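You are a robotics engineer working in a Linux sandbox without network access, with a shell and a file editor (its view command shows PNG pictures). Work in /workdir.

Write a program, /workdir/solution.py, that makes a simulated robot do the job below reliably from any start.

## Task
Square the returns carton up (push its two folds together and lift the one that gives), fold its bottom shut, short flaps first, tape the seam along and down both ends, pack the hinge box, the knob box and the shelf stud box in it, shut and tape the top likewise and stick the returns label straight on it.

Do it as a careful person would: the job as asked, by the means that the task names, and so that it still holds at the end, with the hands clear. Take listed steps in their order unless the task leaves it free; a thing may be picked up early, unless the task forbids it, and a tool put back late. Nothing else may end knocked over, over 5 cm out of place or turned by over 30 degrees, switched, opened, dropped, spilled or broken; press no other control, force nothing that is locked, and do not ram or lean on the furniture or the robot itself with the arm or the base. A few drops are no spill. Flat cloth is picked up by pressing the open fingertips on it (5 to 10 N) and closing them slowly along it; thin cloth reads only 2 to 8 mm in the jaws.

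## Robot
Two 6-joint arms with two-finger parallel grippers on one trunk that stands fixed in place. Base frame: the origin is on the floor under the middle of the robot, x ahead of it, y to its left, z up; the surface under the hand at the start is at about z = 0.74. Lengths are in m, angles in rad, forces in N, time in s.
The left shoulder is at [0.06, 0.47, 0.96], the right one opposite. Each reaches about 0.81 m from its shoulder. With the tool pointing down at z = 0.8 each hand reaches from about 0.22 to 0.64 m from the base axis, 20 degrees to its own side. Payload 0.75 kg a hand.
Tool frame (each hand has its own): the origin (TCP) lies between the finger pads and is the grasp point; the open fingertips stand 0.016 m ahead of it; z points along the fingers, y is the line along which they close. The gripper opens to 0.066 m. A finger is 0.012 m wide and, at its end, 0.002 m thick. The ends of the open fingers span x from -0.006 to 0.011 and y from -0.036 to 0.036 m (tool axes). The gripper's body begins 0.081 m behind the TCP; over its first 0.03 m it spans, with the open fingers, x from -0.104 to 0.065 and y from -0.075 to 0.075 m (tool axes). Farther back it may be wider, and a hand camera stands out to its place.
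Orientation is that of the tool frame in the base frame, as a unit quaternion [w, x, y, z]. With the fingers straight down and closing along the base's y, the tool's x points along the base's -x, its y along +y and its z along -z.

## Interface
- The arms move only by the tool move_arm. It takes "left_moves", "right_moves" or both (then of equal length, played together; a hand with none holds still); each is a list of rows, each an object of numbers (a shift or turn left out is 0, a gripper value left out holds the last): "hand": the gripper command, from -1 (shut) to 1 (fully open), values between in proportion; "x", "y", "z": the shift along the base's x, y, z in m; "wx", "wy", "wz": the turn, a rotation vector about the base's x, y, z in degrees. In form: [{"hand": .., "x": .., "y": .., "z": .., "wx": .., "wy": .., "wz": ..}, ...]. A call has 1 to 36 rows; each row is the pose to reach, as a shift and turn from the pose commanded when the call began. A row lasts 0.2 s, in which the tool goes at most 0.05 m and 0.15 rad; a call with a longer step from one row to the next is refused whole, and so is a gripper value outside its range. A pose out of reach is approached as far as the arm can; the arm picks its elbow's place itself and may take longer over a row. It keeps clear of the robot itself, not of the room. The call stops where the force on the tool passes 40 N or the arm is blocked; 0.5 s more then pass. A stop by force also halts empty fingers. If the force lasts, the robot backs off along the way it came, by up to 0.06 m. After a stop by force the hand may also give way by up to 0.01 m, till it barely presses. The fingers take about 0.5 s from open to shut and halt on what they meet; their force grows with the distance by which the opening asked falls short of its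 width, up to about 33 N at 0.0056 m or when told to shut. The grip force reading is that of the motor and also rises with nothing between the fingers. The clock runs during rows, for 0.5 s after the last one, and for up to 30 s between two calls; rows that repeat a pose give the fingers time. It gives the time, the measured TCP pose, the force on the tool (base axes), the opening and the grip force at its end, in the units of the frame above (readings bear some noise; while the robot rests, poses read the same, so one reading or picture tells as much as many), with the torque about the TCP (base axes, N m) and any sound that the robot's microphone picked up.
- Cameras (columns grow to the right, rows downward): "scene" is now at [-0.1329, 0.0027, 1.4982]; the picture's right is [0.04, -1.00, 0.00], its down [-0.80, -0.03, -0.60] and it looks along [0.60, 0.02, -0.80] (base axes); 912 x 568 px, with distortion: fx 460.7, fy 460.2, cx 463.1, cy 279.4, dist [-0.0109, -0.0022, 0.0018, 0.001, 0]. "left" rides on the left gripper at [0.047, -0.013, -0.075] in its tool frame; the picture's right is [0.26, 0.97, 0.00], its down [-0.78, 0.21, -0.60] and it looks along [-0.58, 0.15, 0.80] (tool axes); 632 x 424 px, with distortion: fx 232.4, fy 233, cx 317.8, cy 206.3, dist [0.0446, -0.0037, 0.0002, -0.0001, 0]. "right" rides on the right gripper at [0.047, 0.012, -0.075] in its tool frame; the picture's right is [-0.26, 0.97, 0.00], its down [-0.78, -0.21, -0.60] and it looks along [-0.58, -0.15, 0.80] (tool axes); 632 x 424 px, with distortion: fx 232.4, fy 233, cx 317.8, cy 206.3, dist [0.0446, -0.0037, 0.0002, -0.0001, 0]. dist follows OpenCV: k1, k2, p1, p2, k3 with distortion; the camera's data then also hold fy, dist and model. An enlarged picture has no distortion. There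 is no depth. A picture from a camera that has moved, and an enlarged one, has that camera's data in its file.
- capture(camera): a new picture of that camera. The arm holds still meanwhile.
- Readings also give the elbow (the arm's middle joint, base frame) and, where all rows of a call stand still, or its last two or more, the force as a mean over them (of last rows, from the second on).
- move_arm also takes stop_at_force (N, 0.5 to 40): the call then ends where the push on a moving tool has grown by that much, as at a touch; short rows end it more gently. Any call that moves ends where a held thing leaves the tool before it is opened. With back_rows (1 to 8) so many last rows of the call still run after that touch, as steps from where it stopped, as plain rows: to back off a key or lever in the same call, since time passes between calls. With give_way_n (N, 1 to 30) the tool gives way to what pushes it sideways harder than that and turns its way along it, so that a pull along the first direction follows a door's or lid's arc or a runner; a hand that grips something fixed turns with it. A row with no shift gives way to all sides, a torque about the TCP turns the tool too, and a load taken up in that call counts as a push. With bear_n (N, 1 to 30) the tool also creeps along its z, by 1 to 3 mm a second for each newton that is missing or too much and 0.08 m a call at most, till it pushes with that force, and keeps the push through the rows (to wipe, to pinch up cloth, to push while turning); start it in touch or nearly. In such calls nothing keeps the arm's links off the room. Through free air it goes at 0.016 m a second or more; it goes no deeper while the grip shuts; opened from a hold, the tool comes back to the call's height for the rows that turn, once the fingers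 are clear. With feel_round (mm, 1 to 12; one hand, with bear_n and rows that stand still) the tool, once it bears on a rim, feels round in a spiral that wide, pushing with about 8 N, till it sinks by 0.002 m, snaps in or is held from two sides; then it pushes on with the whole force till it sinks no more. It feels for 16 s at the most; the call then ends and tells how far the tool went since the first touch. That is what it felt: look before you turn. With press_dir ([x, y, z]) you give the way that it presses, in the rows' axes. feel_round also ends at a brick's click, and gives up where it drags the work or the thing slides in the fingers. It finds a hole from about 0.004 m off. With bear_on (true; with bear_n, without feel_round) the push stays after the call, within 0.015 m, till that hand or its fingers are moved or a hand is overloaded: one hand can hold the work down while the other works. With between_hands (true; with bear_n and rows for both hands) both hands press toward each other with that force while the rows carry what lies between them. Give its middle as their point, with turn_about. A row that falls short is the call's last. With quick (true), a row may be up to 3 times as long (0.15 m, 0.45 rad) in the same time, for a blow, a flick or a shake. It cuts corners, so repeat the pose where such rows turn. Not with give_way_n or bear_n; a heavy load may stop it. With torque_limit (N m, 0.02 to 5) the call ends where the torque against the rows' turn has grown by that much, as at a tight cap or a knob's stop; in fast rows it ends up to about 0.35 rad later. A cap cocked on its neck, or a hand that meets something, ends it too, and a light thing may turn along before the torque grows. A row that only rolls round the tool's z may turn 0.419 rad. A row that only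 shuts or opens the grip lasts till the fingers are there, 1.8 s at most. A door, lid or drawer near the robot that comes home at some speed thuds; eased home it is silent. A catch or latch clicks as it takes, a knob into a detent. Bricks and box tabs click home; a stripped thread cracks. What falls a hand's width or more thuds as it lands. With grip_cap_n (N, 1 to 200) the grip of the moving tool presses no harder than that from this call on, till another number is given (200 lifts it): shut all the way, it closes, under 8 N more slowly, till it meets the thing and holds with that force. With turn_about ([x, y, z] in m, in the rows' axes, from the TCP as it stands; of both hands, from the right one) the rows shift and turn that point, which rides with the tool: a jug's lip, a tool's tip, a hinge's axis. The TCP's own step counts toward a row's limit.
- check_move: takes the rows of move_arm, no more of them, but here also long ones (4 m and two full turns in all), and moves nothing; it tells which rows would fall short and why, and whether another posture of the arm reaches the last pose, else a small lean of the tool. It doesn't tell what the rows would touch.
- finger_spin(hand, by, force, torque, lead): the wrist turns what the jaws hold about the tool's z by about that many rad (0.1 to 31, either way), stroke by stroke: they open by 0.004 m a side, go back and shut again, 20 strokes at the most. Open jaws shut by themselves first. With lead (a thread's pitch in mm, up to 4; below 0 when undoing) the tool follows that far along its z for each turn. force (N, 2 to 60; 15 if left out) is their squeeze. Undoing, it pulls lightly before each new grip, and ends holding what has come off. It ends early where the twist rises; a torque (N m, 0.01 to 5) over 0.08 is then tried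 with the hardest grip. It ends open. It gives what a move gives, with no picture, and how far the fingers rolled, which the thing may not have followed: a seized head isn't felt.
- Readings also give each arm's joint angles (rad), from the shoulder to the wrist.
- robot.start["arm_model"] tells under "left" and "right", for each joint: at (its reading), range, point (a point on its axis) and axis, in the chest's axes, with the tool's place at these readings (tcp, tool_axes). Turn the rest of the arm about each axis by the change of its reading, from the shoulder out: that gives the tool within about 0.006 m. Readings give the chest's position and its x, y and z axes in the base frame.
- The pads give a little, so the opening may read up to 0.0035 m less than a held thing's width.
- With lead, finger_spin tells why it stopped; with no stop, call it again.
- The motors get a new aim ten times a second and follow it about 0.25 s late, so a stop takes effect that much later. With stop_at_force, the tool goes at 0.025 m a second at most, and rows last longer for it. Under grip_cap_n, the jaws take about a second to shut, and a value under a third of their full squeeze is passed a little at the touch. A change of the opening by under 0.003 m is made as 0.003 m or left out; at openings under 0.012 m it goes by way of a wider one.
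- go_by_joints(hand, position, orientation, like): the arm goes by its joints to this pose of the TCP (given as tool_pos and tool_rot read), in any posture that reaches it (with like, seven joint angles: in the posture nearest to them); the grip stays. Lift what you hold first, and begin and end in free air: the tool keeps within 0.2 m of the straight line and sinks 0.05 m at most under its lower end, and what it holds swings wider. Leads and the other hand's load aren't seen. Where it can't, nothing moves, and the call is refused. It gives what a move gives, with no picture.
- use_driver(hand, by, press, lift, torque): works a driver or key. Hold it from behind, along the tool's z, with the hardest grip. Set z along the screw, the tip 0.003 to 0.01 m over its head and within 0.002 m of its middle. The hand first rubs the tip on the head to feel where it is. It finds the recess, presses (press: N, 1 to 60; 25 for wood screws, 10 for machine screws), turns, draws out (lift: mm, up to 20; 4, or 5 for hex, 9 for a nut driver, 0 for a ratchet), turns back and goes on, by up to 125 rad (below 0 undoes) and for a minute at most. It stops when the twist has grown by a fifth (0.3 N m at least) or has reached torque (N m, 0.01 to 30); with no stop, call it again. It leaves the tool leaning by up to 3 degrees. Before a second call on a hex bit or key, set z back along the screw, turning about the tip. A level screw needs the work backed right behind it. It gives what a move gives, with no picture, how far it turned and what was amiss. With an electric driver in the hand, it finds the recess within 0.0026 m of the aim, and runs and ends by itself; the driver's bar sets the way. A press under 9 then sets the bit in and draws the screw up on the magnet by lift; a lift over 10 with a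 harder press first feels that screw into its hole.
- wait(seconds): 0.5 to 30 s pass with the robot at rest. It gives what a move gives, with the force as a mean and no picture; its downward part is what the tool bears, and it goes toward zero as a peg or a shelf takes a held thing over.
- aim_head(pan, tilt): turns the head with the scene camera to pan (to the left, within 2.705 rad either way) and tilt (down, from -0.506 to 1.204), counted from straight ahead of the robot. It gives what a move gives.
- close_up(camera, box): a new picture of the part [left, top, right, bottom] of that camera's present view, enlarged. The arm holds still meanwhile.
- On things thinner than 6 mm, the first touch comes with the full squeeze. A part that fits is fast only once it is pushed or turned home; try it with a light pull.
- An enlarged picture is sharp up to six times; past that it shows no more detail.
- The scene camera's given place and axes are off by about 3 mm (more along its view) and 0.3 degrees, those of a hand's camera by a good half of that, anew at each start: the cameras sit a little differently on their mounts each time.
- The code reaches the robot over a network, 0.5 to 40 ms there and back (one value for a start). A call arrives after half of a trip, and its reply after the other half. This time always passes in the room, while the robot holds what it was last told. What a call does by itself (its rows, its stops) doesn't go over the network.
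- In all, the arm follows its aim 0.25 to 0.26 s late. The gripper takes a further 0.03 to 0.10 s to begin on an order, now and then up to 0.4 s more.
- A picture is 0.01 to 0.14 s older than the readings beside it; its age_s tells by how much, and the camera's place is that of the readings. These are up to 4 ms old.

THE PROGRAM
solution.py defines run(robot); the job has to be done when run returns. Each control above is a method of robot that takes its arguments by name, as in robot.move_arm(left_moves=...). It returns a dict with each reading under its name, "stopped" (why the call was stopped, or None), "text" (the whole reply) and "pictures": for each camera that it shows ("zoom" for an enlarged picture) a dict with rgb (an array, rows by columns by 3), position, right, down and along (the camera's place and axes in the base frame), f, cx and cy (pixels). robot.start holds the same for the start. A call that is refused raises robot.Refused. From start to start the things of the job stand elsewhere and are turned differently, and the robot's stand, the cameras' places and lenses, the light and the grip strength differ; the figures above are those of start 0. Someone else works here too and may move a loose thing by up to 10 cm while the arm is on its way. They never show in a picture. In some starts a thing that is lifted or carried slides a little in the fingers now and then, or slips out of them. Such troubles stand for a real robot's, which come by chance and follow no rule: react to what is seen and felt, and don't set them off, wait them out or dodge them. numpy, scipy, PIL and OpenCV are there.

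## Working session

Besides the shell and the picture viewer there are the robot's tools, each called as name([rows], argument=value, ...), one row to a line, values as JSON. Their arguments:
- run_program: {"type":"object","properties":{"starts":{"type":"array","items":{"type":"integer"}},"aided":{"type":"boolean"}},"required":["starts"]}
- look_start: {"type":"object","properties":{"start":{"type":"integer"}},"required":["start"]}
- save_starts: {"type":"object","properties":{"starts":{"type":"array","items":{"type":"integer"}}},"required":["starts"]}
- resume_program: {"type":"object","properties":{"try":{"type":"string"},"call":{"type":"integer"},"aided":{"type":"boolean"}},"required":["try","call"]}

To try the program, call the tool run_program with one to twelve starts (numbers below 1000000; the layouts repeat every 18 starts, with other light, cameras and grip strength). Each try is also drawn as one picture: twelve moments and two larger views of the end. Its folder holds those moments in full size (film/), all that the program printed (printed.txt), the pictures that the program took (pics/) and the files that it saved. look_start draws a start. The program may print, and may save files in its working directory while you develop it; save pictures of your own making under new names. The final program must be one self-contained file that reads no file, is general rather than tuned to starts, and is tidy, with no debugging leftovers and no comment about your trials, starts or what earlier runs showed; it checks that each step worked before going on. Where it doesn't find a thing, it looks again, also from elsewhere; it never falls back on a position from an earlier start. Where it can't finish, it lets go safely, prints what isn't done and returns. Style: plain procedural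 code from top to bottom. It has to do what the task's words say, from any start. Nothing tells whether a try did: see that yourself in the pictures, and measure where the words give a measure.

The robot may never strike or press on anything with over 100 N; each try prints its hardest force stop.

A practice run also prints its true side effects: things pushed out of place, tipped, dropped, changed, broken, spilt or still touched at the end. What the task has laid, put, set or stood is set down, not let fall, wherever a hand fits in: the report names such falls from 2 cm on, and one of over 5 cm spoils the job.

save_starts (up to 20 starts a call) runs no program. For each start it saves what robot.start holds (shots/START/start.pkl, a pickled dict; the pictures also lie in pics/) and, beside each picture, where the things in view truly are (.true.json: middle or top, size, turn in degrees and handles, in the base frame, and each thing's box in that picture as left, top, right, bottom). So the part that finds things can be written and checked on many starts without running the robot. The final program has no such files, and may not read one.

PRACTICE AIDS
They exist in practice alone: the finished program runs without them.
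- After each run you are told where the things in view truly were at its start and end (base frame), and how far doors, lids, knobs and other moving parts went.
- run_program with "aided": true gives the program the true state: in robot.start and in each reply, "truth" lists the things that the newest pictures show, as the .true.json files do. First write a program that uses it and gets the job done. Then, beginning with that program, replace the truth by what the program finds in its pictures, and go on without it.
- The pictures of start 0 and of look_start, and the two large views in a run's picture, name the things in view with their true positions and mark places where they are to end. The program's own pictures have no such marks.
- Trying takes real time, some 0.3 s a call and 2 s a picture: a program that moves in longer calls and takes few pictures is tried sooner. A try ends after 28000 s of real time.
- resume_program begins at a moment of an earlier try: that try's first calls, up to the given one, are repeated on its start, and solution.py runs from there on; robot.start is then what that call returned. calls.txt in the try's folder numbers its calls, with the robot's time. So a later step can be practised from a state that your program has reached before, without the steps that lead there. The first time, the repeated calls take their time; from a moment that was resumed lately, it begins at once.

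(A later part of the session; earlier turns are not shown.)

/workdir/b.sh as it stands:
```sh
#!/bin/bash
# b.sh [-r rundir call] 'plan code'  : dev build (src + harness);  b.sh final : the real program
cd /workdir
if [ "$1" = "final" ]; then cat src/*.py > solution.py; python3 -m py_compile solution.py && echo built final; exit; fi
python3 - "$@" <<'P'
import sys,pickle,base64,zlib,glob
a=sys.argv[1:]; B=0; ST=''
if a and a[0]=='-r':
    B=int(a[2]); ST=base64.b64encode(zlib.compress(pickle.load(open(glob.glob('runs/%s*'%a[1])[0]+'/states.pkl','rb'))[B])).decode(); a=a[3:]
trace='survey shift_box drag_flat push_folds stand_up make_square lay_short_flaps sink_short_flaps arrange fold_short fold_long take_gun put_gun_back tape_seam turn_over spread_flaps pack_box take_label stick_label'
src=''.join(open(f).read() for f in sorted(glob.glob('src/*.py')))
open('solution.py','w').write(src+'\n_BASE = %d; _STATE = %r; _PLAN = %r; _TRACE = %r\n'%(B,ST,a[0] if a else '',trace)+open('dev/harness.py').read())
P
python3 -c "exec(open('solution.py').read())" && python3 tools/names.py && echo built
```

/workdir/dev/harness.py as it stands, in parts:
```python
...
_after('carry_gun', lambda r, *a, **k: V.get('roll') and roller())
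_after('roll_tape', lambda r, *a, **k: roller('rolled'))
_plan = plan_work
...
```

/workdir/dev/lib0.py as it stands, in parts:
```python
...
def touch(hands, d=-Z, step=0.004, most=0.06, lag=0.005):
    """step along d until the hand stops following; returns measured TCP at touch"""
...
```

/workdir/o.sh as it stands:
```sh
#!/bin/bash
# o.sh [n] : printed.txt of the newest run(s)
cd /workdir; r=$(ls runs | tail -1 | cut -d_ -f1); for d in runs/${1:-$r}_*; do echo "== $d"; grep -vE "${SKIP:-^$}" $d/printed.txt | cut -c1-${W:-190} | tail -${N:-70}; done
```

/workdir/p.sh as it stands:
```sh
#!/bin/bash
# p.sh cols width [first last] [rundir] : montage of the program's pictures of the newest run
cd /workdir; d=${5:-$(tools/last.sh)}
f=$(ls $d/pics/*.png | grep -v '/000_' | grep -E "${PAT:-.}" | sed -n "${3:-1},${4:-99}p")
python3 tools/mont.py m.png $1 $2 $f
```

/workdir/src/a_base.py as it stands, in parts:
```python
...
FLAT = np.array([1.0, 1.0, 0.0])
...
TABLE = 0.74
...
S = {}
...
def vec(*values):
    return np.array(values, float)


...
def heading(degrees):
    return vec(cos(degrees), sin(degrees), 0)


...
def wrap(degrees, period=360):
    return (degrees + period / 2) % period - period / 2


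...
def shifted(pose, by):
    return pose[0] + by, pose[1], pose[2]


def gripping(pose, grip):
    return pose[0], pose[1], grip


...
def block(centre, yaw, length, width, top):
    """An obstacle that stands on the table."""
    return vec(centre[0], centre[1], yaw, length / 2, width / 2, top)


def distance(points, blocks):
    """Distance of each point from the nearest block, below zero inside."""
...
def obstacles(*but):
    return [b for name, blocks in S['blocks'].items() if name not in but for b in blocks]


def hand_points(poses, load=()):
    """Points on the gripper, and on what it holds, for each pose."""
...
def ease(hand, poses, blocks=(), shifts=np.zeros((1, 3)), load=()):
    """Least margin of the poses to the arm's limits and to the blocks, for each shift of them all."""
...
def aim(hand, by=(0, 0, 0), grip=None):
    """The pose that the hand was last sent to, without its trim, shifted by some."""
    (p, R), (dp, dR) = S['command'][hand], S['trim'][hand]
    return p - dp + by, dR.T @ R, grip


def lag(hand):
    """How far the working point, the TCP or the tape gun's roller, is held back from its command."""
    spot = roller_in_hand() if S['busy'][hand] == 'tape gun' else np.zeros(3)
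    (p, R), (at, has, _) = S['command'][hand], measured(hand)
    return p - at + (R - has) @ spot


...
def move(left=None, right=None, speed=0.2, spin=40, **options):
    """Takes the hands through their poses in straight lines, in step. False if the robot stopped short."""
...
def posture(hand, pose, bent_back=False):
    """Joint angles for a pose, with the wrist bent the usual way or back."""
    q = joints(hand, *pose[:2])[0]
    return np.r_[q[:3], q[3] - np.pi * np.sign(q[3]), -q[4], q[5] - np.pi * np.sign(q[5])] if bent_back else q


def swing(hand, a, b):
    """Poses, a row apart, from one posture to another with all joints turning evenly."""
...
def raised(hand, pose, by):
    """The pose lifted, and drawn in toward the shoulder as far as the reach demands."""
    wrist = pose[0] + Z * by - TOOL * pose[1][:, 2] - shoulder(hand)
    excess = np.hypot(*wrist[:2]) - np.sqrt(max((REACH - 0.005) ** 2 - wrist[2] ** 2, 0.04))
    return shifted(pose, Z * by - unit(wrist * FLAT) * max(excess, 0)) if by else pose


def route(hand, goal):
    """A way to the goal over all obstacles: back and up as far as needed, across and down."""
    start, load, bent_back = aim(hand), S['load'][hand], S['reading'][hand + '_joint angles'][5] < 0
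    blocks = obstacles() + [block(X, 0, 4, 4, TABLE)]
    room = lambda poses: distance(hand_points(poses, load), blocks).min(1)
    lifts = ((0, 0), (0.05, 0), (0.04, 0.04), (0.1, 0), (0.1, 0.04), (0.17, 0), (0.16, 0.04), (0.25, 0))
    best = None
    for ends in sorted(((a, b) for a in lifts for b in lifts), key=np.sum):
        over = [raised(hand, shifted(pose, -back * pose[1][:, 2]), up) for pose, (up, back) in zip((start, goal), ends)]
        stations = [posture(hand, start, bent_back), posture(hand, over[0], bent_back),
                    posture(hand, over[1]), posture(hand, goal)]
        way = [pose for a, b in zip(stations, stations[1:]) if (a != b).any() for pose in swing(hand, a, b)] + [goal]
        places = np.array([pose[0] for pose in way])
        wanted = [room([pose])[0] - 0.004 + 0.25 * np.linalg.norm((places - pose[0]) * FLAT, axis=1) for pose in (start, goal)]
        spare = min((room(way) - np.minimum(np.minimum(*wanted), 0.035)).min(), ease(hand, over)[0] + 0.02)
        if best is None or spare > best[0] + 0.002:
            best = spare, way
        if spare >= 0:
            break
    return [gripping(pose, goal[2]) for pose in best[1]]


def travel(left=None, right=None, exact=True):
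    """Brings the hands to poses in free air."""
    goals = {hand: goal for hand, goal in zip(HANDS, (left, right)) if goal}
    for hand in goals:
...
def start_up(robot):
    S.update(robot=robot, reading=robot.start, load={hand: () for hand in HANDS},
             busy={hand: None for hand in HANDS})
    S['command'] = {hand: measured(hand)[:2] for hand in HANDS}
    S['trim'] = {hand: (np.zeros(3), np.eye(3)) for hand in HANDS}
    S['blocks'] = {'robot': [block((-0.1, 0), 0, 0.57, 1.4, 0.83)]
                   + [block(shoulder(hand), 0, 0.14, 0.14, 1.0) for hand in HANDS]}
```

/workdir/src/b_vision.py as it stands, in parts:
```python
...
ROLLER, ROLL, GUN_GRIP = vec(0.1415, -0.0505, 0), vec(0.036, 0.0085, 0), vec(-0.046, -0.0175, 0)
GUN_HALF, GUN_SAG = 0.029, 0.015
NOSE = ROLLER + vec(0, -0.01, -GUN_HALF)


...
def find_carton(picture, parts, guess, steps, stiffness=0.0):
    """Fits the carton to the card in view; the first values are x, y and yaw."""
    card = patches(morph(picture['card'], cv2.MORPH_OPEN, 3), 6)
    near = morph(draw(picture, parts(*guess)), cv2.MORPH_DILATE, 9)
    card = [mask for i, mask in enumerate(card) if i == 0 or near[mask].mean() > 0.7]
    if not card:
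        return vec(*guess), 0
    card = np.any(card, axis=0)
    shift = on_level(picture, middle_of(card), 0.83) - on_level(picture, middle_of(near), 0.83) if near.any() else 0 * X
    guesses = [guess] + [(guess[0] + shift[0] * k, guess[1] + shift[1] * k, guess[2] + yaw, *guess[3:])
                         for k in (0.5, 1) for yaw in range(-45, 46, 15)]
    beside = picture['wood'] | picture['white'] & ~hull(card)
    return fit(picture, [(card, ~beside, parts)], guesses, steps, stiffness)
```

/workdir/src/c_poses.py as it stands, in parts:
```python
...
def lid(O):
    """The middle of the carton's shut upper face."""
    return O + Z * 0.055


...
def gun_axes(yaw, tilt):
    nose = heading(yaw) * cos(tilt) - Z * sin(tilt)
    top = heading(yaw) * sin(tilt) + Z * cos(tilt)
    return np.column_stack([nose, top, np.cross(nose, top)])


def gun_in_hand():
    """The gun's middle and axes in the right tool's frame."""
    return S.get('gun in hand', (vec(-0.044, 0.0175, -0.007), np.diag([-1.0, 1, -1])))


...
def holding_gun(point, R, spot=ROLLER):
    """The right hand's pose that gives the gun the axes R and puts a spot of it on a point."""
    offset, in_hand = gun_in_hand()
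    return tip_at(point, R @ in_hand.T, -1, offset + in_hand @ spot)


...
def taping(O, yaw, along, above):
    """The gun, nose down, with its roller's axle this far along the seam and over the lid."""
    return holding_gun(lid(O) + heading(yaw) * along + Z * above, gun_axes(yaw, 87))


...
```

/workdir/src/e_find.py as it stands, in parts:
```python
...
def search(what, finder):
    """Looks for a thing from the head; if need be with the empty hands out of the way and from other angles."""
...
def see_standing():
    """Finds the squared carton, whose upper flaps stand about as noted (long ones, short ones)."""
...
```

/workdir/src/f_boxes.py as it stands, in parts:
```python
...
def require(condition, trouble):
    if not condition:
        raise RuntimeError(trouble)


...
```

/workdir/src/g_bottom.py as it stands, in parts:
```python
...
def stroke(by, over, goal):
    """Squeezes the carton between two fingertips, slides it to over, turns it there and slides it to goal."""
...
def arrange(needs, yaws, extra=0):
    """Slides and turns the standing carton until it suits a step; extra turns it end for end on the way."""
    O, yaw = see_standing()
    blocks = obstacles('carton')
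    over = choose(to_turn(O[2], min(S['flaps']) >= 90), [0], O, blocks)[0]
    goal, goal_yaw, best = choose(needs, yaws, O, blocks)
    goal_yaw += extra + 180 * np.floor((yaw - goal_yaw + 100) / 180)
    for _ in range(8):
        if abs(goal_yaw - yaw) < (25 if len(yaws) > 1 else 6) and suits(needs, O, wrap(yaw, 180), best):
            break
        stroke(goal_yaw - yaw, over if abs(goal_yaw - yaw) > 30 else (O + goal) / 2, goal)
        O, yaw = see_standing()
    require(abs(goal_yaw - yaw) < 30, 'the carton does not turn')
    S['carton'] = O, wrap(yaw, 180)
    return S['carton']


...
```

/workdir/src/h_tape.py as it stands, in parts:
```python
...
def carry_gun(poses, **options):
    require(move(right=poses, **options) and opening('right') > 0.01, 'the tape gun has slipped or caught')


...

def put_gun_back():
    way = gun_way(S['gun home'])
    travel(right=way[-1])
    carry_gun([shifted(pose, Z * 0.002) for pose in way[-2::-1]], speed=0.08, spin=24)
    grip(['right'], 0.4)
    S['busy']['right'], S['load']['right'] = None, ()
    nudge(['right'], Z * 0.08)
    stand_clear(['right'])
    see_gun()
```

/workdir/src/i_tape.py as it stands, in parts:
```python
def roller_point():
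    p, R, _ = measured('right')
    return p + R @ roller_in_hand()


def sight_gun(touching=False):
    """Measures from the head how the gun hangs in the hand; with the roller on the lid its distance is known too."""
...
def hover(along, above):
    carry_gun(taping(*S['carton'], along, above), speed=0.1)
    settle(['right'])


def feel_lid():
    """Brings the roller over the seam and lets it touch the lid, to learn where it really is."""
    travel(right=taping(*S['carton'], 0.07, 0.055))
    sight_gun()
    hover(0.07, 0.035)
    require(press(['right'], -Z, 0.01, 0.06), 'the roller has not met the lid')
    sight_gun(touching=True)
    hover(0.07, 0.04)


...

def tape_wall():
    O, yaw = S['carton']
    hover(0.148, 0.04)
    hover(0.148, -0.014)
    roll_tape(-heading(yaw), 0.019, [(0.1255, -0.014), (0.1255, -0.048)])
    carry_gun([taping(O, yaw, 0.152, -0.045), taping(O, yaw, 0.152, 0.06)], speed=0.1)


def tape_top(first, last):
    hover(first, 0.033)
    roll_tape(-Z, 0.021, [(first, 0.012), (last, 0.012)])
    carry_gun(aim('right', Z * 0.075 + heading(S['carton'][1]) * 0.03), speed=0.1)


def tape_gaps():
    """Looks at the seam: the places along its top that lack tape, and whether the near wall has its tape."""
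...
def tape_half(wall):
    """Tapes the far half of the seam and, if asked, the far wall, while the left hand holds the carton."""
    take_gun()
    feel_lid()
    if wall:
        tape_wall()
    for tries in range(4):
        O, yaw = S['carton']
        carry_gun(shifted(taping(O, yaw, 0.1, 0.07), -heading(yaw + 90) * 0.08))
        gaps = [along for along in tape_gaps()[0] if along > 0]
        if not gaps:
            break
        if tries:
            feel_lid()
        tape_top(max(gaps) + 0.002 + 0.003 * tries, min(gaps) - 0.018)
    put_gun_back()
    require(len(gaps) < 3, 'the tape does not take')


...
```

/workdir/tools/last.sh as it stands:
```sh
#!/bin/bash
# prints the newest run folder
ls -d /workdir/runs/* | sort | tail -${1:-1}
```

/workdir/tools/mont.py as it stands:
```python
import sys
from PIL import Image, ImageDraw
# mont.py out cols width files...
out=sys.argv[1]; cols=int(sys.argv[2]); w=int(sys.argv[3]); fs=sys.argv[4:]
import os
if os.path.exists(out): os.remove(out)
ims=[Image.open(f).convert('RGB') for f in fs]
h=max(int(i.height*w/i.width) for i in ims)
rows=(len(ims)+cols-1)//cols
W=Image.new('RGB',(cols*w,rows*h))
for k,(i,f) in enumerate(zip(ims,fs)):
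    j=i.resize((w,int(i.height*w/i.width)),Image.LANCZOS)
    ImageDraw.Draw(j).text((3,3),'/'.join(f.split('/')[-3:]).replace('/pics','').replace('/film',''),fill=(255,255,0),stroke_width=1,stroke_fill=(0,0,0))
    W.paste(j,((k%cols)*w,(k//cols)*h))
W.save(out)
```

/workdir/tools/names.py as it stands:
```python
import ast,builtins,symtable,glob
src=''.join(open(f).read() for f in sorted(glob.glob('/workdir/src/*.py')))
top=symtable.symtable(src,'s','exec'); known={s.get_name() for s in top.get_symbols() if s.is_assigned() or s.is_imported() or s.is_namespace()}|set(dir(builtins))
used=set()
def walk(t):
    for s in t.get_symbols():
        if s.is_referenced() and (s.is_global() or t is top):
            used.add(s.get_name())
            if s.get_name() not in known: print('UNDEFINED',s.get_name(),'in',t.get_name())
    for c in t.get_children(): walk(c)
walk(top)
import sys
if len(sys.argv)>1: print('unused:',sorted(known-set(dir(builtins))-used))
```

```bash
cd /workdir && python3 - <<'P'
import re
def sub(f, old, new):
    s=open(f).read(); assert s.count(old)==1, (f, s.count(old), old[:60]); open(f,'w').write(s.replace(old,new))
def func(f, name, new):
    s=open(f).read(); m=re.search(r'^def %s\(.*?(?=\n\n\n|\Z)'%name, s, re.S|re.M); assert m,(f,name)
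    t=s[:m.start()]+new.strip('\n')+s[m.end():]
    open(f,'w').write(t if t.endswith('\n') else t+'\n')
open('tools/ed.py','w').write('''import re,glob
def _find(test):
    fs=[f for f in sorted(glob.glob('/workdir/src/*.py')) if test(open(f).read())]; assert len(fs)==1, fs; return fs[0]
def sub(old, new, f=None):
    f=f or _find(lambda s: old in s); s=open(f).read(); assert s.count(old)==1, (f, s.count(old), old[:60]); open(f,'w').write(s.replace(old,new))
def func(name, new):
    """replace (or with '' delete) a top-level function"""
    pat=r'^def %s\\(.*?(?=\\n\\n\\n|\\Z)'%name
    f=_find(lambda s: re.search(pat,s,re.S|re.M)); s=open(f).read(); m=re.search(pat,s,re.S|re.M)
    t=s[:m.start()]+new.strip('\\n')+s[m.end():] if new else s[:m.start()-3]+s[m.end():]
    open(f,'w').write(t if t.endswith('\\n') else t+'\\n')
def after(name, new):
    pat=r'^def %s\\(.*?(?=\\n\\n\\n|\\Z)'%name
    f=_find(lambda s: re.search(pat,s,re.S|re.M)); m=re.search(pat,open(f).read(),re.S|re.M)
    func(name, m.group(0).rstrip('\\n')+'\\n\\n\\n'+new.strip('\\n'))
if __name__=='__main__':
    import sys
    for name in sys.argv[1:]:
        for f in sorted(glob.glob('/workdir/src/*.py')):
            m=re.search(r'^def %s\\(.*?(?=\\n\\n\\n|\\Z)'%name,open(f).read(),re.S|re.M)
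            if m: print(m.group(0)+'\\n')
''')
P
PYTHONPATH=tools python3 - <<'P'
from ed import *
func('route', '''
def route(hand, goal):
    """A way to the goal over all obstacles: back and up as far as needed, across and down."""
    start, load, bent_back = aim(hand), S['load'][hand], S['reading'][hand + '_joint angles'][5] < 0
    blocks = obstacles() + [block(X, 0, 4, 4, TABLE)]
    room = lambda clouds: distance(clouds, blocks).min(1)
    thirds = lambda rows: np.concatenate([rows[:-1] + np.diff(rows, axis=0) * k / 3 for k in (1, 2, 3)])
    lifts = ((0, 0), (0.05, 0), (0.04, 0.04), (0.1, 0), (0.1, 0.04), (0.17, 0), (0.16, 0.04), (0.25, 0))
    best = None
    for ends in sorted(((a, b) for a in lifts for b in lifts), key=np.sum):
        over = [raised(hand, shifted(pose, -back * pose[1][:, 2]), up) for pose, (up, back) in zip((start, goal), ends)]
        stations = [posture(hand, start, bent_back), posture(hand, over[0], bent_back),
                    posture(hand, over[1]), posture(hand, goal)]
        way = [start] + [pose for a, b in zip(stations, stations[1:]) if (a != b).any() for pose in swing(hand, a, b)] + [goal]
        places = thirds(np.array([pose[0] for pose in way]))
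        wanted = [room(hand_points([pose], load)) - 0.004 + 0.25 * np.linalg.norm((places - pose[0]) * FLAT, axis=1)
                  for pose in (start, goal)]
        lack = np.maximum(np.minimum(np.minimum(*wanted), 0.035) - room(thirds(hand_points(way, load))), 0)
        fault = np.linalg.norm(lack) - 3 * min(ease(hand, over)[0] + 0.02, 0)
        if best is None or fault < best[0] - 0.002:
            best = fault, way
        if fault < 0.002:
            break
    return [gripping(pose, goal[2]) for pose in best[1][1:]]
''')
func('press', '''
def press(hands, way, depth, most=0.08):
    """Advances the hands from free air until each has stalled and is held back by depth. False if one meets nothing.

    An arm at rest may stick for the first 0.02 of its command, so that much is not taken for a touch.
    """
    held, step = {hand: -0.02 for hand in hands}, max(depth / 2, 0.004)
    for _ in range(int(most / step) + 1):
        steps = {hand: np.clip(depth - held[hand], 0.003, step) for hand in hands if held[hand] < depth - 0.001}
        if not steps:
            return True
        before = {hand: lag(hand) @ way for hand in steps}
        if not move(**{hand: aim(hand, way * steps[hand]) for hand in steps}, speed=0.05):
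            break
        for hand in steps:
            grown = lag(hand) @ way - before[hand]
            held[hand] = held[hand] + grown if grown > steps[hand] * 0.45 or held[hand] > 0.006 else 0
    return False
''')
sub("for k in (0.5, 1) for yaw in range(-45, 46, 15)]", "for yaw in sorted(range(-75, 91, 15), key=abs) for k in (0.5, 1)]")
sub('''        stroke(goal_yaw - yaw, over if abs(goal_yaw - yaw) > 30 else (O + goal) / 2, goal)
        O, yaw = see_standing()
''','''        stroke(goal_yaw - yaw, over if abs(goal_yaw - yaw) > 30 else (O + goal) / 2, goal)
        halfway = (yaw + S['carton'][1]) / 2
        O, yaw = see_standing()
        yaw = halfway + wrap(yaw - halfway, 180)
        S['carton'] = O, yaw
''')
sub('''    return S.get('gun in hand', (vec(-0.044, 0.0175, -0.007), np.diag([-1.0, 1, -1])))''', '''    return S['gun in hand']''')
sub('''GUN_HALF, GUN_SAG = 0.029, 0.015
''','''GUN_HALF, GUN_SAG = 0.029, 0.015
GUN_AS_TAKEN = vec(-0.044, 0.0175, -0.007), np.diag([-1.0, 1, -1])
''')
sub('''    S['command'] = {hand: measured''','''    S['gun in hand'] = GUN_AS_TAKEN
    S['command'] = {hand: measured''')
sub('''def put_gun_back():
    way = gun_way''','''def put_gun_back():
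    S['gun in hand'] = GUN_AS_TAKEN
    way = gun_way''')
func('feel_lid','''
def feel_lid():
    """Brings the roller over the seam and lets it touch the lid, to learn where it really is."""
    travel(right=taping(*S['carton'], 0.07, 0.055))
    sight_gun()
    hover(0.07, 0.035)
    require(press(['right'], -Z, 0.01), 'the roller has not met the lid')
    sight_gun(touching=True)
''')
func('roll_tape','''
def roll_tape(way, spots):
    """Rolls the roller, pressed on along way, through spots (along the seam, over the lid) and steers it as it goes."""
    O, yaw = S['carton']
    u, n = heading(yaw), heading(yaw + 90)
    path, depth = np.cross(way, n), lag('right') @ way
    for along, above in spots:
        for _ in range(20):
            miss = lid(O) + u * along + Z * above - roller_point()
            lacking = depth - lag('right') @ way
            if abs(miss @ path) < 0.004 and abs(miss @ n) < 0.007 and lacking < 0.003:
                break
            if miss @ way < -0.03 or max(abs(lag('right') @ n), abs(lag('right') @ path - path[2] * GUN_SAG)) > 0.055:
                return
            carry_gun(aim('right', way * np.clip(lacking, -0.004, 0.008) + n * 0.6 * (miss @ n)
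                          + path * np.clip(miss @ path, -0.012, 0.012)), speed=0.05)
''')
func('tape_wall','''
def tape_wall():
    O, yaw = S['carton']
    u = heading(yaw)
    hover(0.15, 0.04)
    hover(0.15, -0.012)
    for _ in range(8):
        if lag('right') @ u < -0.019:
            break
        carry_gun(aim('right', -u * 0.007), speed=0.05)
    roll_tape(-u, [(0.1255, -0.012), (0.1255, -0.048)])
    carry_gun([taping(O, yaw, 0.155, -0.045), taping(O, yaw, 0.155, 0.06)], speed=0.1)
''')
func('tape_top','''
def tape_top(first, last):
    hover(first, 0.033)
    require(press(['right'], -Z, 0.015), 'the roller has not met the lid')
    roll_tape(-Z, [(first, 0.012), (last, 0.012)])
    carry_gun(aim('right', Z * 0.075 + heading(S['carton'][1]) * 0.03), speed=0.1)
''')
sub('''    feel_lid()
    if wall:
''','''    feel_lid()
    hover(0.07, 0.04)
    if wall:
''')
sub("tape_top(max(gaps) + 0.002 + 0.003 * tries, min(gaps) - 0.018)","tape_top(max(gaps) + 0.002, min(gaps) - 0.018)")
sub('''        if tries:
            feel_lid()
''','''        if tries:
            feel_lid()
            hover(0.07, 0.04)
''')
P
./b.sh -r 084 187 'S["gun in hand"]=GUN_AS_TAKEN; V["roll"]=1; V["keep"]=1
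_g=grip
def grip(hands,command,force=200): return _g(hands,command,21 if force==200 else force)
tape_half(True); V["roll"]=0
move(left=aim("left", Z * 0.07)); S["busy"]["left"]=None; stand_clear(); tape_gaps(); mark("half")
arrange(to_tape(BOTTOM_UP), SEAM_YAWS, -180); stand_clear(); tape_gaps(); mark("turned")'
```

```text
built
```

resume_program(try="084_start0", call=187, aided=true)

```text
start 0: the program ran to its end; ended at 391 s after 65 calls; force stops 0; side effects: rt carton front bottom is still touched; rt gun is still touched; rt carton back bottom is still touched; picture: runs/087_start0/film.png
truly, at the start (base frame, m): returns carton middle [0.375, -0.132, 0.742], turned -90.0 degrees; hinge box middle [0.338, 0.208, 0.759], turned -56.0 degrees; returns carton inside top [0.331, -0.133, 0.818], turned -90.0 degrees; knob box middle [0.325, 0.058, 0.759], turned 24.0 degrees; shelf stud box middle [0.531, 0.038, 0.754], turned 117.0 degrees; returns label middle [0.523, 0.204, 0.815], turned -117.0 degrees; returns carton left wall middle [0.375, -0.097, 0.748], turned to 2.0 degrees (shut 90.0, open 0.0); returns carton left bottom flap middle [0.29, -0.098, 0.748], turned to 0.0 degrees (shut 90.0, open 0.0); returns carton front bottom flap middle [0.287, -0.133, 0.742], turned to 0.0 degrees (shut 90.0, open 0.0); label feeder middle [0.546, 0.193, 0.777], turned -117.0 degrees; returns carton left top flap middle [0.46, -0.097, 0.748], turned to 0.0 degrees (shut 90.0, open 0.0); returns carton front top flap middle [0.464, -0.132, 0.742], turned to 0.0 degrees (shut 90.0, open 0.0); returns carton back wall middle [0.376, -0.282, 0.751], turned to 178.0 degrees (shut 90.0, open 0.0); returns carton back bottom flap middle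 [0.288, -0.283, 0.751], turned to 0.0 degrees (shut 90.0, open 0.0); returns carton back top flap middle [0.465, -0.282, 0.751], turned to 0.0 degrees (shut 90.0, open 0.0)
truly, at the end (base frame, m): returns carton middle [0.368, -0.131, 0.866], turned -15.0 degrees; hinge box middle [0.337, 0.245, 0.759], turned -151.0 degrees; returns carton inside top [0.388, -0.057, 0.911], turned -15.0 degrees; knob box middle [0.294, 0.341, 0.759], turned -150.0 degrees; shelf stud box middle [0.593, 0.322, 0.754], turned 149.0 degrees; returns label middle [0.523, 0.204, 0.815], turned -117.0 degrees; returns carton left bottom flap middle [0.319, -0.04, 0.911], turned to 93.2 degrees (shut 90.0, open 0.0); returns carton front bottom flap middle [0.378, -0.094, 0.917], turned to 90.4 degrees (shut 90.0, open 0.0); blue tape gun middle [0.543, -0.098, 1.02], turned 7.0 degrees; returns carton back bottom flap middle [0.404, -0.021, 0.923], turned to 80.8 degrees (shut 90.0, open 0.0); returns carton left wall middle [0.283, -0.028, 0.866], turned to 87.4 degrees (shut 90.0, open 0.0); returns carton right bottom flap middle [0.463, -0.076, 0.912], turned to 91.7 degrees (shut 90.0, open 0.0); returns carton back wall middle [0.414, 0.015, 0.866], turned to 92.6 degrees (shut 90.0, open 0.0); returns carton left top flap middle [0.282, -0.028, 0.782], turned to -1.3 degrees (shut 90.0, open 0.0); returns carton front top flap middle [0.368, -0.13, 0.778], turned to 2.2 degrees (shut 90.0, open 0.0); returns carton right wall middle [0.499, -0.087, 0.866], turned to 87.4 degrees (shut 90.0, open 0.0)
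truly, parts that move: returns carton left wall turns from 90 (shut) to 0 (open) degrees: 2 at the start, 2 to 87.5 on the way, 87.4 at the end; returns carton left bottom flap turns from 90 (shut) to 0 (open) degrees: 0 at the start, 0 to 93.2 on the way, 93.2 at the end; returns carton front bottom flap turns from 90 (shut) to 0 (open) degrees: 0 at the start, 0 to 90.4 on the way, 90.4 at the end; returns carton left top flap turns from 90 (shut) to 0 (open) degrees: 0 at the start, -1.3 to 0 on the way, -1.3 at the end; returns carton front top flap turns from 90 (shut) to 0 (open) degrees: 0 at the start, 0 to 2.5 on the way, 2.2 at the end; returns carton back wall turns from 90 (shut) to 0 (open) degrees: 178 at the start, 92.5 to 178 on the way, 92.6 at the end; returns carton back bottom flap turns from 90 (shut) to 0 (open) degrees: 0 at the start, 0 to 90.3 on the way, 80.8 at the end; returns carton back top flap turns from 90 (shut) to 0 (open) degrees: 0 at the start, 0 to 0.5 on the way, 0.5 at the end
[ 4.  1. 23.] F[ 4.  4. -4.] o22
   sight #212 roller [  7. -12.  -6.] turn [-0. -2.  2.]
    #213 roller [67. -5. 28.] lag [ 7.  5. 31.] F[-0. -0. -7.] o22
    #215 roller [156.   0.  49.] lag [ 1.  5. 23.] F[-6. -3. -5.] o22
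    #218 roller [146.  -1. -11.] lag [ 1.  7. 16.] F[ 0. -0. -3.] o22
    #221 roller [147.   0. -20.] lag [ 1.  7. 27.] F[ 4.  3. -4.] o22
    #222 roller [138.  -0. -27.] lag [ 3.  8. 35.] F[ 5.  4. -6.] o22
    #223 roller [132.  -0. -26.] lag [ 2.  7. 34.] F[ 5.  4. -5.] o22
    #224 roller [125.  -0. -26.] lag [ 2.  8. 33.] F[ 6.  4. -5.] o22
    #225 roller [120.  -1. -25.] lag [-0.  8. 33.] F[ 5.  3. -5.] o22
    #226 roller [119.  -3. -24.] lag [-5. 11. 32.] F[ 7.  4. -5.] o22
    #227 roller [116.  -5. -24.] lag [-10.  13.  32.] F[ 8.  3. -5.] o22
    #228 roller [112.  -8. -24.] lag [-13.  15.  31.] F[ 8.  3. -4.] o22
    #229 roller [111.  -5. -19.] lag [-12.  17.  38.] F[ 4. -1. -7.] o22
    #230 roller [110.  -3. -14.] lag [-13.  18.  40.] F[ 4. -0. -7.] o22
    #231 roller [111.   2. -12.] lag [-14.  15.  26.] F[ 6.  1. -3.] o22
    #232 roller [111.   3. -14.] lag [-13.  13.  16.] F[ 3.  0. -1.] o22
    #233 roller [110.   2. -24.] lag [-11.  12.  14.] F[ 4.  0. -2.] o22
    #234 roller [108.   1. -36.] lag [-11.  12.  14.] F[ 4.  1. -3.] o22
    #235 roller [107.  -0. -47.] lag [-12.  13.  13.] F[ 3. -1. -1.] o22
   rolled #235 roller [107.  -0. -47.] lag [-12.  13.  13.] F[ 3. -1. -1.] o22
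    #236 roller [156.   3.  37.] lag [ 4.  5. 42.] F[ 1. -0. -7.] o22
    #237 roller [105. -75.  65.] lag [ 1.  2. 25.] F[ 5.  2. -4.] o22
   carton #238 [ 0.392 -0.061] -14.7 [] m0.91 err [ 1. -3.] 0.3  th87.4 bb=81 fb=90 lb=93 rb=92 
   tape #239 ..#.#..... near wall False
    #240 roller [101.  -1.  31.] lag [ 5.  9. 22.] F[-4. -3. -4.] o22
  File "solution.py", line 1738, in tape_half
    tape_top(max(gaps) + 0.002, min(gaps) - 0.018)
    ~~~~~~~~^^^^^^^^^^^^^^^^^^^^^^^^^^^^^^^^^^^^^^
  File "solution.py", line 1711, in tape_top
    require(press(['right'], -Z, 0.015), 'the roller has not met the lid')
    ~~~~~~~^^^^^^^^^^^^^^^^^^^^^^^^^^^^^^^^^^^^^^^^^^^^^^^^^^^^^^^^^^^^^^^
  File "solution.py", line 1228, in require
    raise RuntimeError(trouble)
RuntimeError: the roller has not met the lid

   at error #251 l[ 0.33  -0.071  0.935] lag[ -3   8 -22] F[-2  1 11] o33 r[ 0.526 -0.093  1.061] lag[-4 11 14] F[ 3 -1 -2] o22
MARK 251 error t=391 real=81 O[ 0.391 -0.058  0.866] y-15.0 t[-0. -0. -1.] th87.4 bb=81 fb=90 lb=93 rb=92
```

```bash
cd /workdir && head -12 runs/087_start0/printed.txt | cut -c1-150; ls runs/087_start0/pics | tr '\n' ' '; PAT='zoom' ./p.sh 3 520 1 6
```

```text
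   gun [ 0.502 -0.544] 9 no truth 1
    #193 roller [ 330. -477. -115.] lag [ 7. -2. 25.] F[ 4. -1. -6.] o22
MARK 193 take_gun t=342 real=17 O[ 0.391 -0.059  0.866] y-15.0 t[-0. -0. -1.] th87.4 bb=81 fb=90 lb=93 rb=92 
   sight #197 roller [-1. -1.  2.] turn [0. 0. 0.]
    #198 roller [67.  2. 42.] lag [ 4.  1. 23.] F[ 4.  4. -4.] o22
   sight #212 roller [  7. -12.  -6.] turn [-0. -2.  2.]
    #213 roller [67. -5. 28.] lag [ 7.  5. 31.] F[-0. -0. -7.] o22
    #215 roller [156.   0.  49.] lag [ 1.  5. 23.] F[-6. -3. -5.] o22
    #218 roller [146.  -1. -11.] lag [ 1.  7. 16.] F[ 0. -0. -3.] o22
    #221 roller [147.   0. -20.] lag [ 1.  7. 27.] F[ 4.  3. -4.] o22
    #222 roller [138.  -0. -27.] lag [ 3.  8. 35.] F[ 5.  4. -6.] o22
    #223 roller [132.  -0. -26.] lag [ 2.  7. 34.] F[ 5.  4. -5.] o22
227_zoom.json 227_zoom.png 228_zoom.json 228_zoom.png 238_zoom.json 238_zoom.png 253_zoom.json 253_zoom.png 280_zoom.json 280_zoom.png 281_zoom.json 281_zoom.png 295_zoom.json 295_zoom.png 
```

View /workdir/m.png

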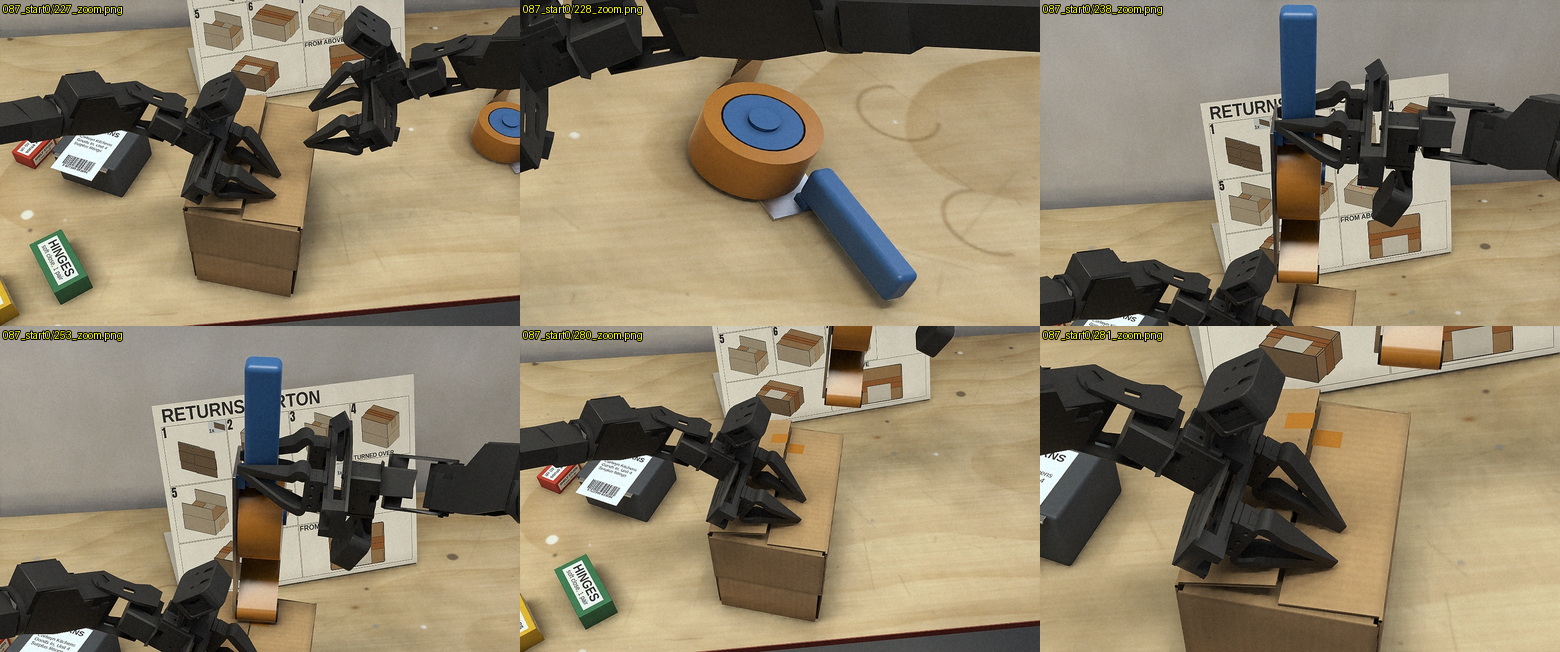

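```bash
cd /workdir && ./b.sh -r 087 251 'V["keep"]=1
carry_gun(aim("right", Z*0.1+X*0.02)); sight_gun()
hover(0.17,0.0); look("right"); mark("wallview")
hover(0.17,0.06); feel_lid(); hover(0.07,0.04); V["roll"]=1
tape_top(0.101,-0.007); V["roll"]=0
carry_gun(shifted(taping(*S["carton"], 0.1, 0.07), -heading(S["carton"][1] + 90) * 0.08)); tape_gaps(); mark("top")'
```

```text
built
```

resume_program(try="087_start0", call=251, aided=true)

```text
start 0: the program ran to its end; ended at 430 s after 50 calls; force stops 0; side effects: rt carton front bottom is still touched; rt gun is still touched; picture: runs/088_start0/film.png
truly, at the start (base frame, m): returns carton middle [0.375, -0.132, 0.742], turned -90.0 degrees; hinge box middle [0.338, 0.208, 0.759], turned -56.0 degrees; returns carton inside top [0.331, -0.133, 0.818], turned -90.0 degrees; knob box middle [0.325, 0.058, 0.759], turned 24.0 degrees; shelf stud box middle [0.531, 0.038, 0.754], turned 117.0 degrees; returns label middle [0.523, 0.204, 0.815], turned -117.0 degrees; returns carton left wall middle [0.375, -0.097, 0.748], turned to 2.0 degrees (shut 90.0, open 0.0); returns carton left bottom flap middle [0.29, -0.098, 0.748], turned to 0.0 degrees (shut 90.0, open 0.0); returns carton front bottom flap middle [0.287, -0.133, 0.742], turned to 0.0 degrees (shut 90.0, open 0.0); label feeder middle [0.546, 0.193, 0.777], turned -117.0 degrees; returns carton left top flap middle [0.46, -0.097, 0.748], turned to 0.0 degrees (shut 90.0, open 0.0); returns carton front top flap middle [0.464, -0.132, 0.742], turned to 0.0 degrees (shut 90.0, open 0.0); returns carton back wall middle [0.376, -0.282, 0.751], turned to 178.0 degrees (shut 90.0, open 0.0); returns carton back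 bottom flap middle [0.288, -0.283, 0.751], turned to 0.0 degrees (shut 90.0, open 0.0); returns carton back top flap middle [0.465, -0.282, 0.751], turned to 0.0 degrees (shut 90.0, open 0.0)
truly, at the end (base frame, m): returns carton middle [0.368, -0.132, 0.866], turned -15.0 degrees; hinge box middle [0.337, 0.245, 0.759], turned -151.0 degrees; returns carton inside top [0.388, -0.057, 0.911], turned -15.0 degrees; knob box middle [0.294, 0.341, 0.759], turned -150.0 degrees; shelf stud box middle [0.593, 0.322, 0.754], turned 149.0 degrees; returns label middle [0.523, 0.204, 0.815], turned -117.0 degrees; returns carton left bottom flap middle [0.319, -0.041, 0.911], turned to 93.2 degrees (shut 90.0, open 0.0); returns carton front bottom flap middle [0.378, -0.095, 0.917], turned to 90.4 degrees (shut 90.0, open 0.0); blue tape gun middle [0.506, -0.177, 1.146], turned -40.0 degrees; returns carton back bottom flap middle [0.404, -0.022, 0.917], turned to 90.1 degrees (shut 90.0, open 0.0); returns carton left wall middle [0.283, -0.029, 0.866], turned to 87.4 degrees (shut 90.0, open 0.0); returns carton right bottom flap middle [0.462, -0.076, 0.912], turned to 91.7 degrees (shut 90.0, open 0.0); returns carton back wall middle [0.414, 0.015, 0.866], turned to 92.6 degrees (shut 90.0, open 0.0); returns carton left top flap middle [0.282, -0.029, 0.782], turned to -1.3 degrees (shut 90.0, open 0.0); returns carton front top flap middle [0.368, -0.13, 0.778], turned to 2.5 degrees (shut 90.0, open 0.0); returns carton back top flap middle [0.414, 0.015, 0.778], turned to 0.2 degrees (shut 90.0, open 0.0)
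truly, parts that move: returns carton left wall turns from 90 (shut) to 0 (open) degrees: 2 at the start, 2 to 87.5 on the way, 87.4 at the end; returns carton left bottom flap turns from 90 (shut) to 0 (open) degrees: 0 at the start, 0 to 93.2 on the way, 93.2 at the end; returns carton front bottom flap turns from 90 (shut) to 0 (open) degrees: 0 at the start, 0 to 90.4 on the way, 90.4 at the end; returns carton left top flap turns from 90 (shut) to 0 (open) degrees: 0 at the start, -1.3 to 0 on the way, -1.3 at the end; returns carton front top flap turns from 90 (shut) to 0 (open) degrees: 0 at the start, 0 to 2.9 on the way, 2.5 at the end; returns carton back wall turns from 90 (shut) to 0 (open) degrees: 178 at the start, 92.5 to 178 on the way, 92.6 at the end; returns carton back bottom flap turns from 90 (shut) to 0 (open) degrees: 0 at the start, 0 to 90.3 on the way, 90.1 at the end; returns carton back top flap turns from 90 (shut) to 0 (open) degrees: 0 at the start, 0 to 0.5 on the way, 0.2 at the end
   sight #253 roller [-1. -3. 10.] turn [-0.  3. -1.]
MARK 256 wallview t=394 real=6 O[ 0.391 -0.058  0.866] y-15.0 t[-0. -0. -1.] th87.4 bb=81 fb=90 lb=93 rb=92 
   sight #262 roller [-3. -4. 22.] turn [-0.  6. -1.]
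   sight #271 roller [-12.  -5.  22.] turn [0. 6. 2.]
    #274 roller [98.  1. 47.] lag [ 3.  7. 23.] F[-4. -3. -5.] o22
    #286 roller [102.   6.  -1.] lag [ 0. -8. -9.] F[ 4.  3. 11.] o22
    #287 roller [95. -1. -1.] lag [-4. -4. -8.] F[ 3.  3. 10.] o22
    #288 roller [85. -2. -2.] lag [-7. -2. -8.] F[ 4.  2. 10.] o22
    #289 roller [75. -2. -2.] lag [-9. -1. -8.] F[ 3.  1. 10.] o22
    #290 roller [64. -1. -2.] lag [-10.  -1.  -9.] F[ 4.  1. 10.] o22
    #291 roller [52. -0. -2.] lag [-9. -1. -9.] F[ 4.  0. 10.] o22
    #292 roller [39.  0. -3.] lag [-9. -2. -8.] F[4. 1. 9.] o22
    #293 roller [27.  1. -3.] lag [-9. -2. -8.] F[ 2.  1. 10.] o22
    #294 roller [15.  1. -3.] lag [-9. -3. -9.] F[3. 1. 9.] o22
    #295 roller [ 3.  1. -4.] lag [-9. -3. -8.] F[ 3.  1. 10.] o22
    #296 roller [-5. -0. -4.] lag [-11.  -3.  -9.] F[3. 2. 9.] o22
   rolled #296 roller [-5. -0. -4.] lag [-11.  -3.  -9.] F[3. 2. 9.] o22
    #297 roller [ 9. -8. 40.] lag [ 6.  5. 22.] F[-3. -3. -5.] o22
   carton #299 [ 0.392 -0.061] -14.7 [] m0.91 err [ 1. -2.] 0.3  th87.4 bb=90 fb=90 lb=93 rb=92 
   tape #300 ..#.#..### near wall False
MARK 300 top t=429 real=58 O[ 0.391 -0.059  0.866] y-15.0 t[-0. -0. -1.] th87.4 bb=90 fb=90 lb=93 rb=92
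```

```bash
cd /workdir && W=130 ./o.sh; ls runs/088_start0/pics | grep png | tr '\n' ' '; PAT='zoom|right' ./p.sh 3 560 1 6
```

```text
== runs/088_start0
   sight #253 roller [-1. -3. 10.] turn [-0.  3. -1.]
MARK 256 wallview t=394 real=6 O[ 0.391 -0.058  0.866] y-15.0 t[-0. -0. -1.] th87.4 bb=81 fb=90 lb=93 rb=92 
   sight #262 roller [-3. -4. 22.] turn [-0.  6. -1.]
   sight #271 roller [-12.  -5.  22.] turn [0. 6. 2.]
    #274 roller [98.  1. 47.] lag [ 3.  7. 23.] F[-4. -3. -5.] o22
    #286 roller [102.   6.  -1.] lag [ 0. -8. -9.] F[ 4.  3. 11.] o22
    #287 roller [95. -1. -1.] lag [-4. -4. -8.] F[ 3.  3. 10.] o22
    #288 roller [85. -2. -2.] lag [-7. -2. -8.] F[ 4.  2. 10.] o22
    #289 roller [75. -2. -2.] lag [-9. -1. -8.] F[ 3.  1. 10.] o22
    #290 roller [64. -1. -2.] lag [-10.  -1.  -9.] F[ 4.  1. 10.] o22
    #291 roller [52. -0. -2.] lag [-9. -1. -9.] F[ 4.  0. 10.] o22
    #292 roller [39.  0. -3.] lag [-9. -2. -8.] F[4. 1. 9.] o22
    #293 roller [27.  1. -3.] lag [-9. -2. -8.] F[ 2.  1. 10.] o22
    #294 roller [15.  1. -3.] lag [-9. -3. -9.] F[3. 1. 9.] o22
    #295 roller [ 3.  1. -4.] lag [-9. -3. -8.] F[ 3.  1. 10.] o22
    #296 roller [-5. -0. -4.] lag [-11.  -3.  -9.] F[3. 2. 9.] o22
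   rolled #296 roller [-5. -0. -4.] lag [-11.  -3.  -9.] F[3. 2. 9.] o22
    #297 roller [ 9. -8. 40.] lag [ 6.  5. 22.] F[-3. -3. -5.] o22
   carton #299 [ 0.392 -0.061] -14.7 [] m0.91 err [ 1. -2.] 0.3  th87.4 bb=90 fb=90 lb=93 rb=92 
   tape #300 ..#.#..### near wall False
MARK 300 top t=429 real=58 O[ 0.391 -0.059  0.866] y-15.0 t[-0. -0. -1.] th87.4 bb=90 fb=90 lb=93 rb=92 
297_zoom.png 300_right.png 306_zoom.png 316_zoom.png 345_zoom.png 346_zoom.png 347_zoom.png 
```

View /workdir/m.png

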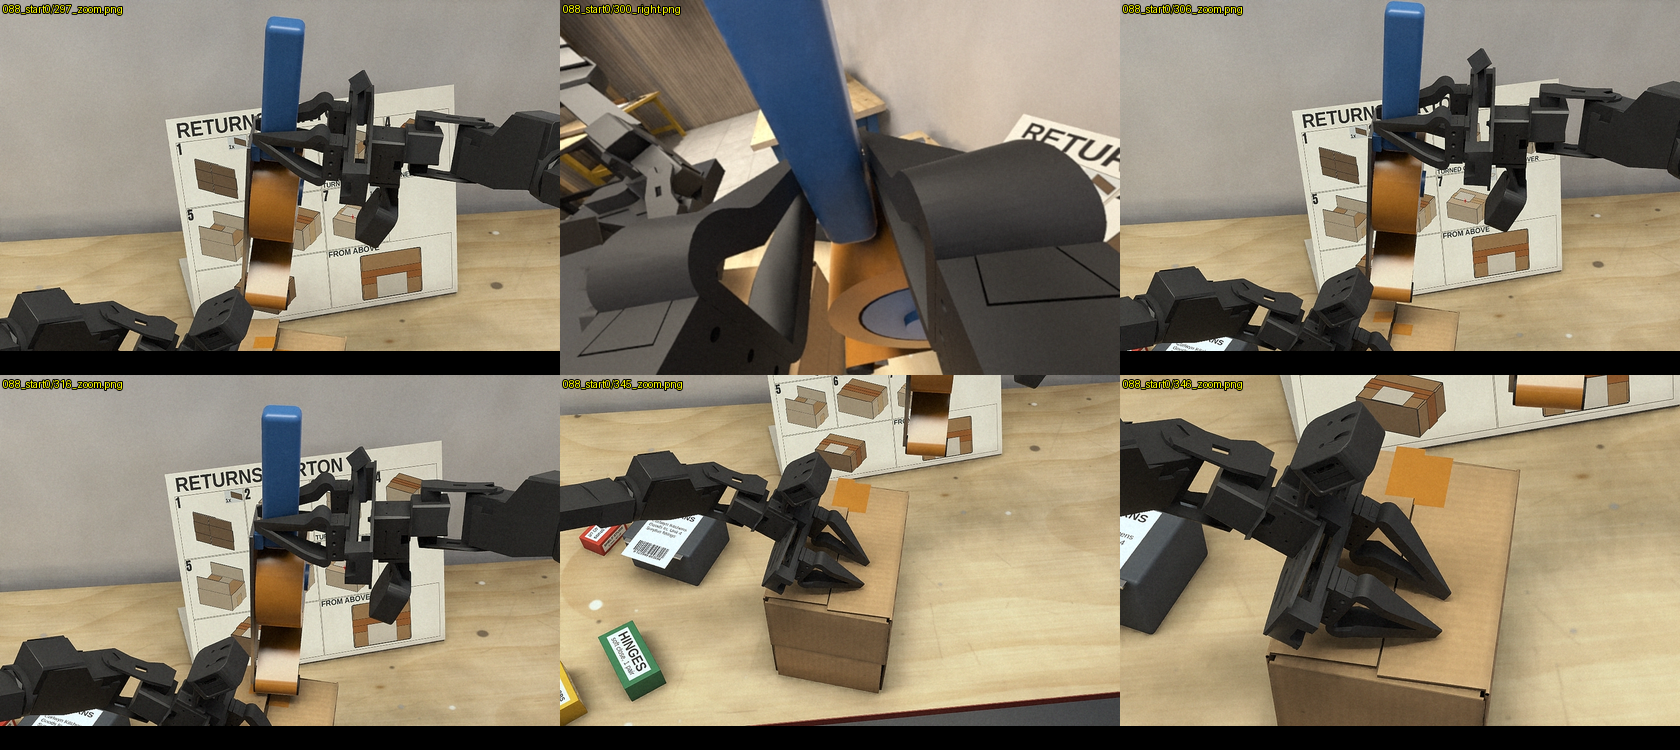

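```bash
cd /workdir && PYTHONPATH=tools python3 - <<'P'
from ed import *
func('taping','''
def taping(O, yaw, along, above, tilt=100):
    """The gun, nose down, with its roller's axle this far along the seam and over the lid.

    At the usual tilt the push on the lid and the drag of the tape together point at the grip and do not pry it open.
    """
    return holding_gun(lid(O) + heading(yaw) * along + Z * above, gun_axes(yaw, tilt))
''')
P
./b.sh -r 088 300 'V["keep"]=1
sight_gun(); feel_lid(); hover(0.07,0.04); V["roll"]=1
tape_top(0.057,-0.007); V["roll"]=0
carry_gun(shifted(taping(*S["carton"], 0.1, 0.07), -heading(S["carton"][1] + 90) * 0.08)); tape_gaps(); mark("top")
feel_lid(); hover(0.07,0.04); put_gun_back()
move(left=aim("left", Z * 0.07)); S["busy"]["left"]=None; stand_clear(); tape_gaps(); mark("half")
arrange(to_tape(BOTTOM_UP), SEAM_YAWS, -180); stand_clear(); tape_gaps(); mark("turned")'
```

```text
built
```

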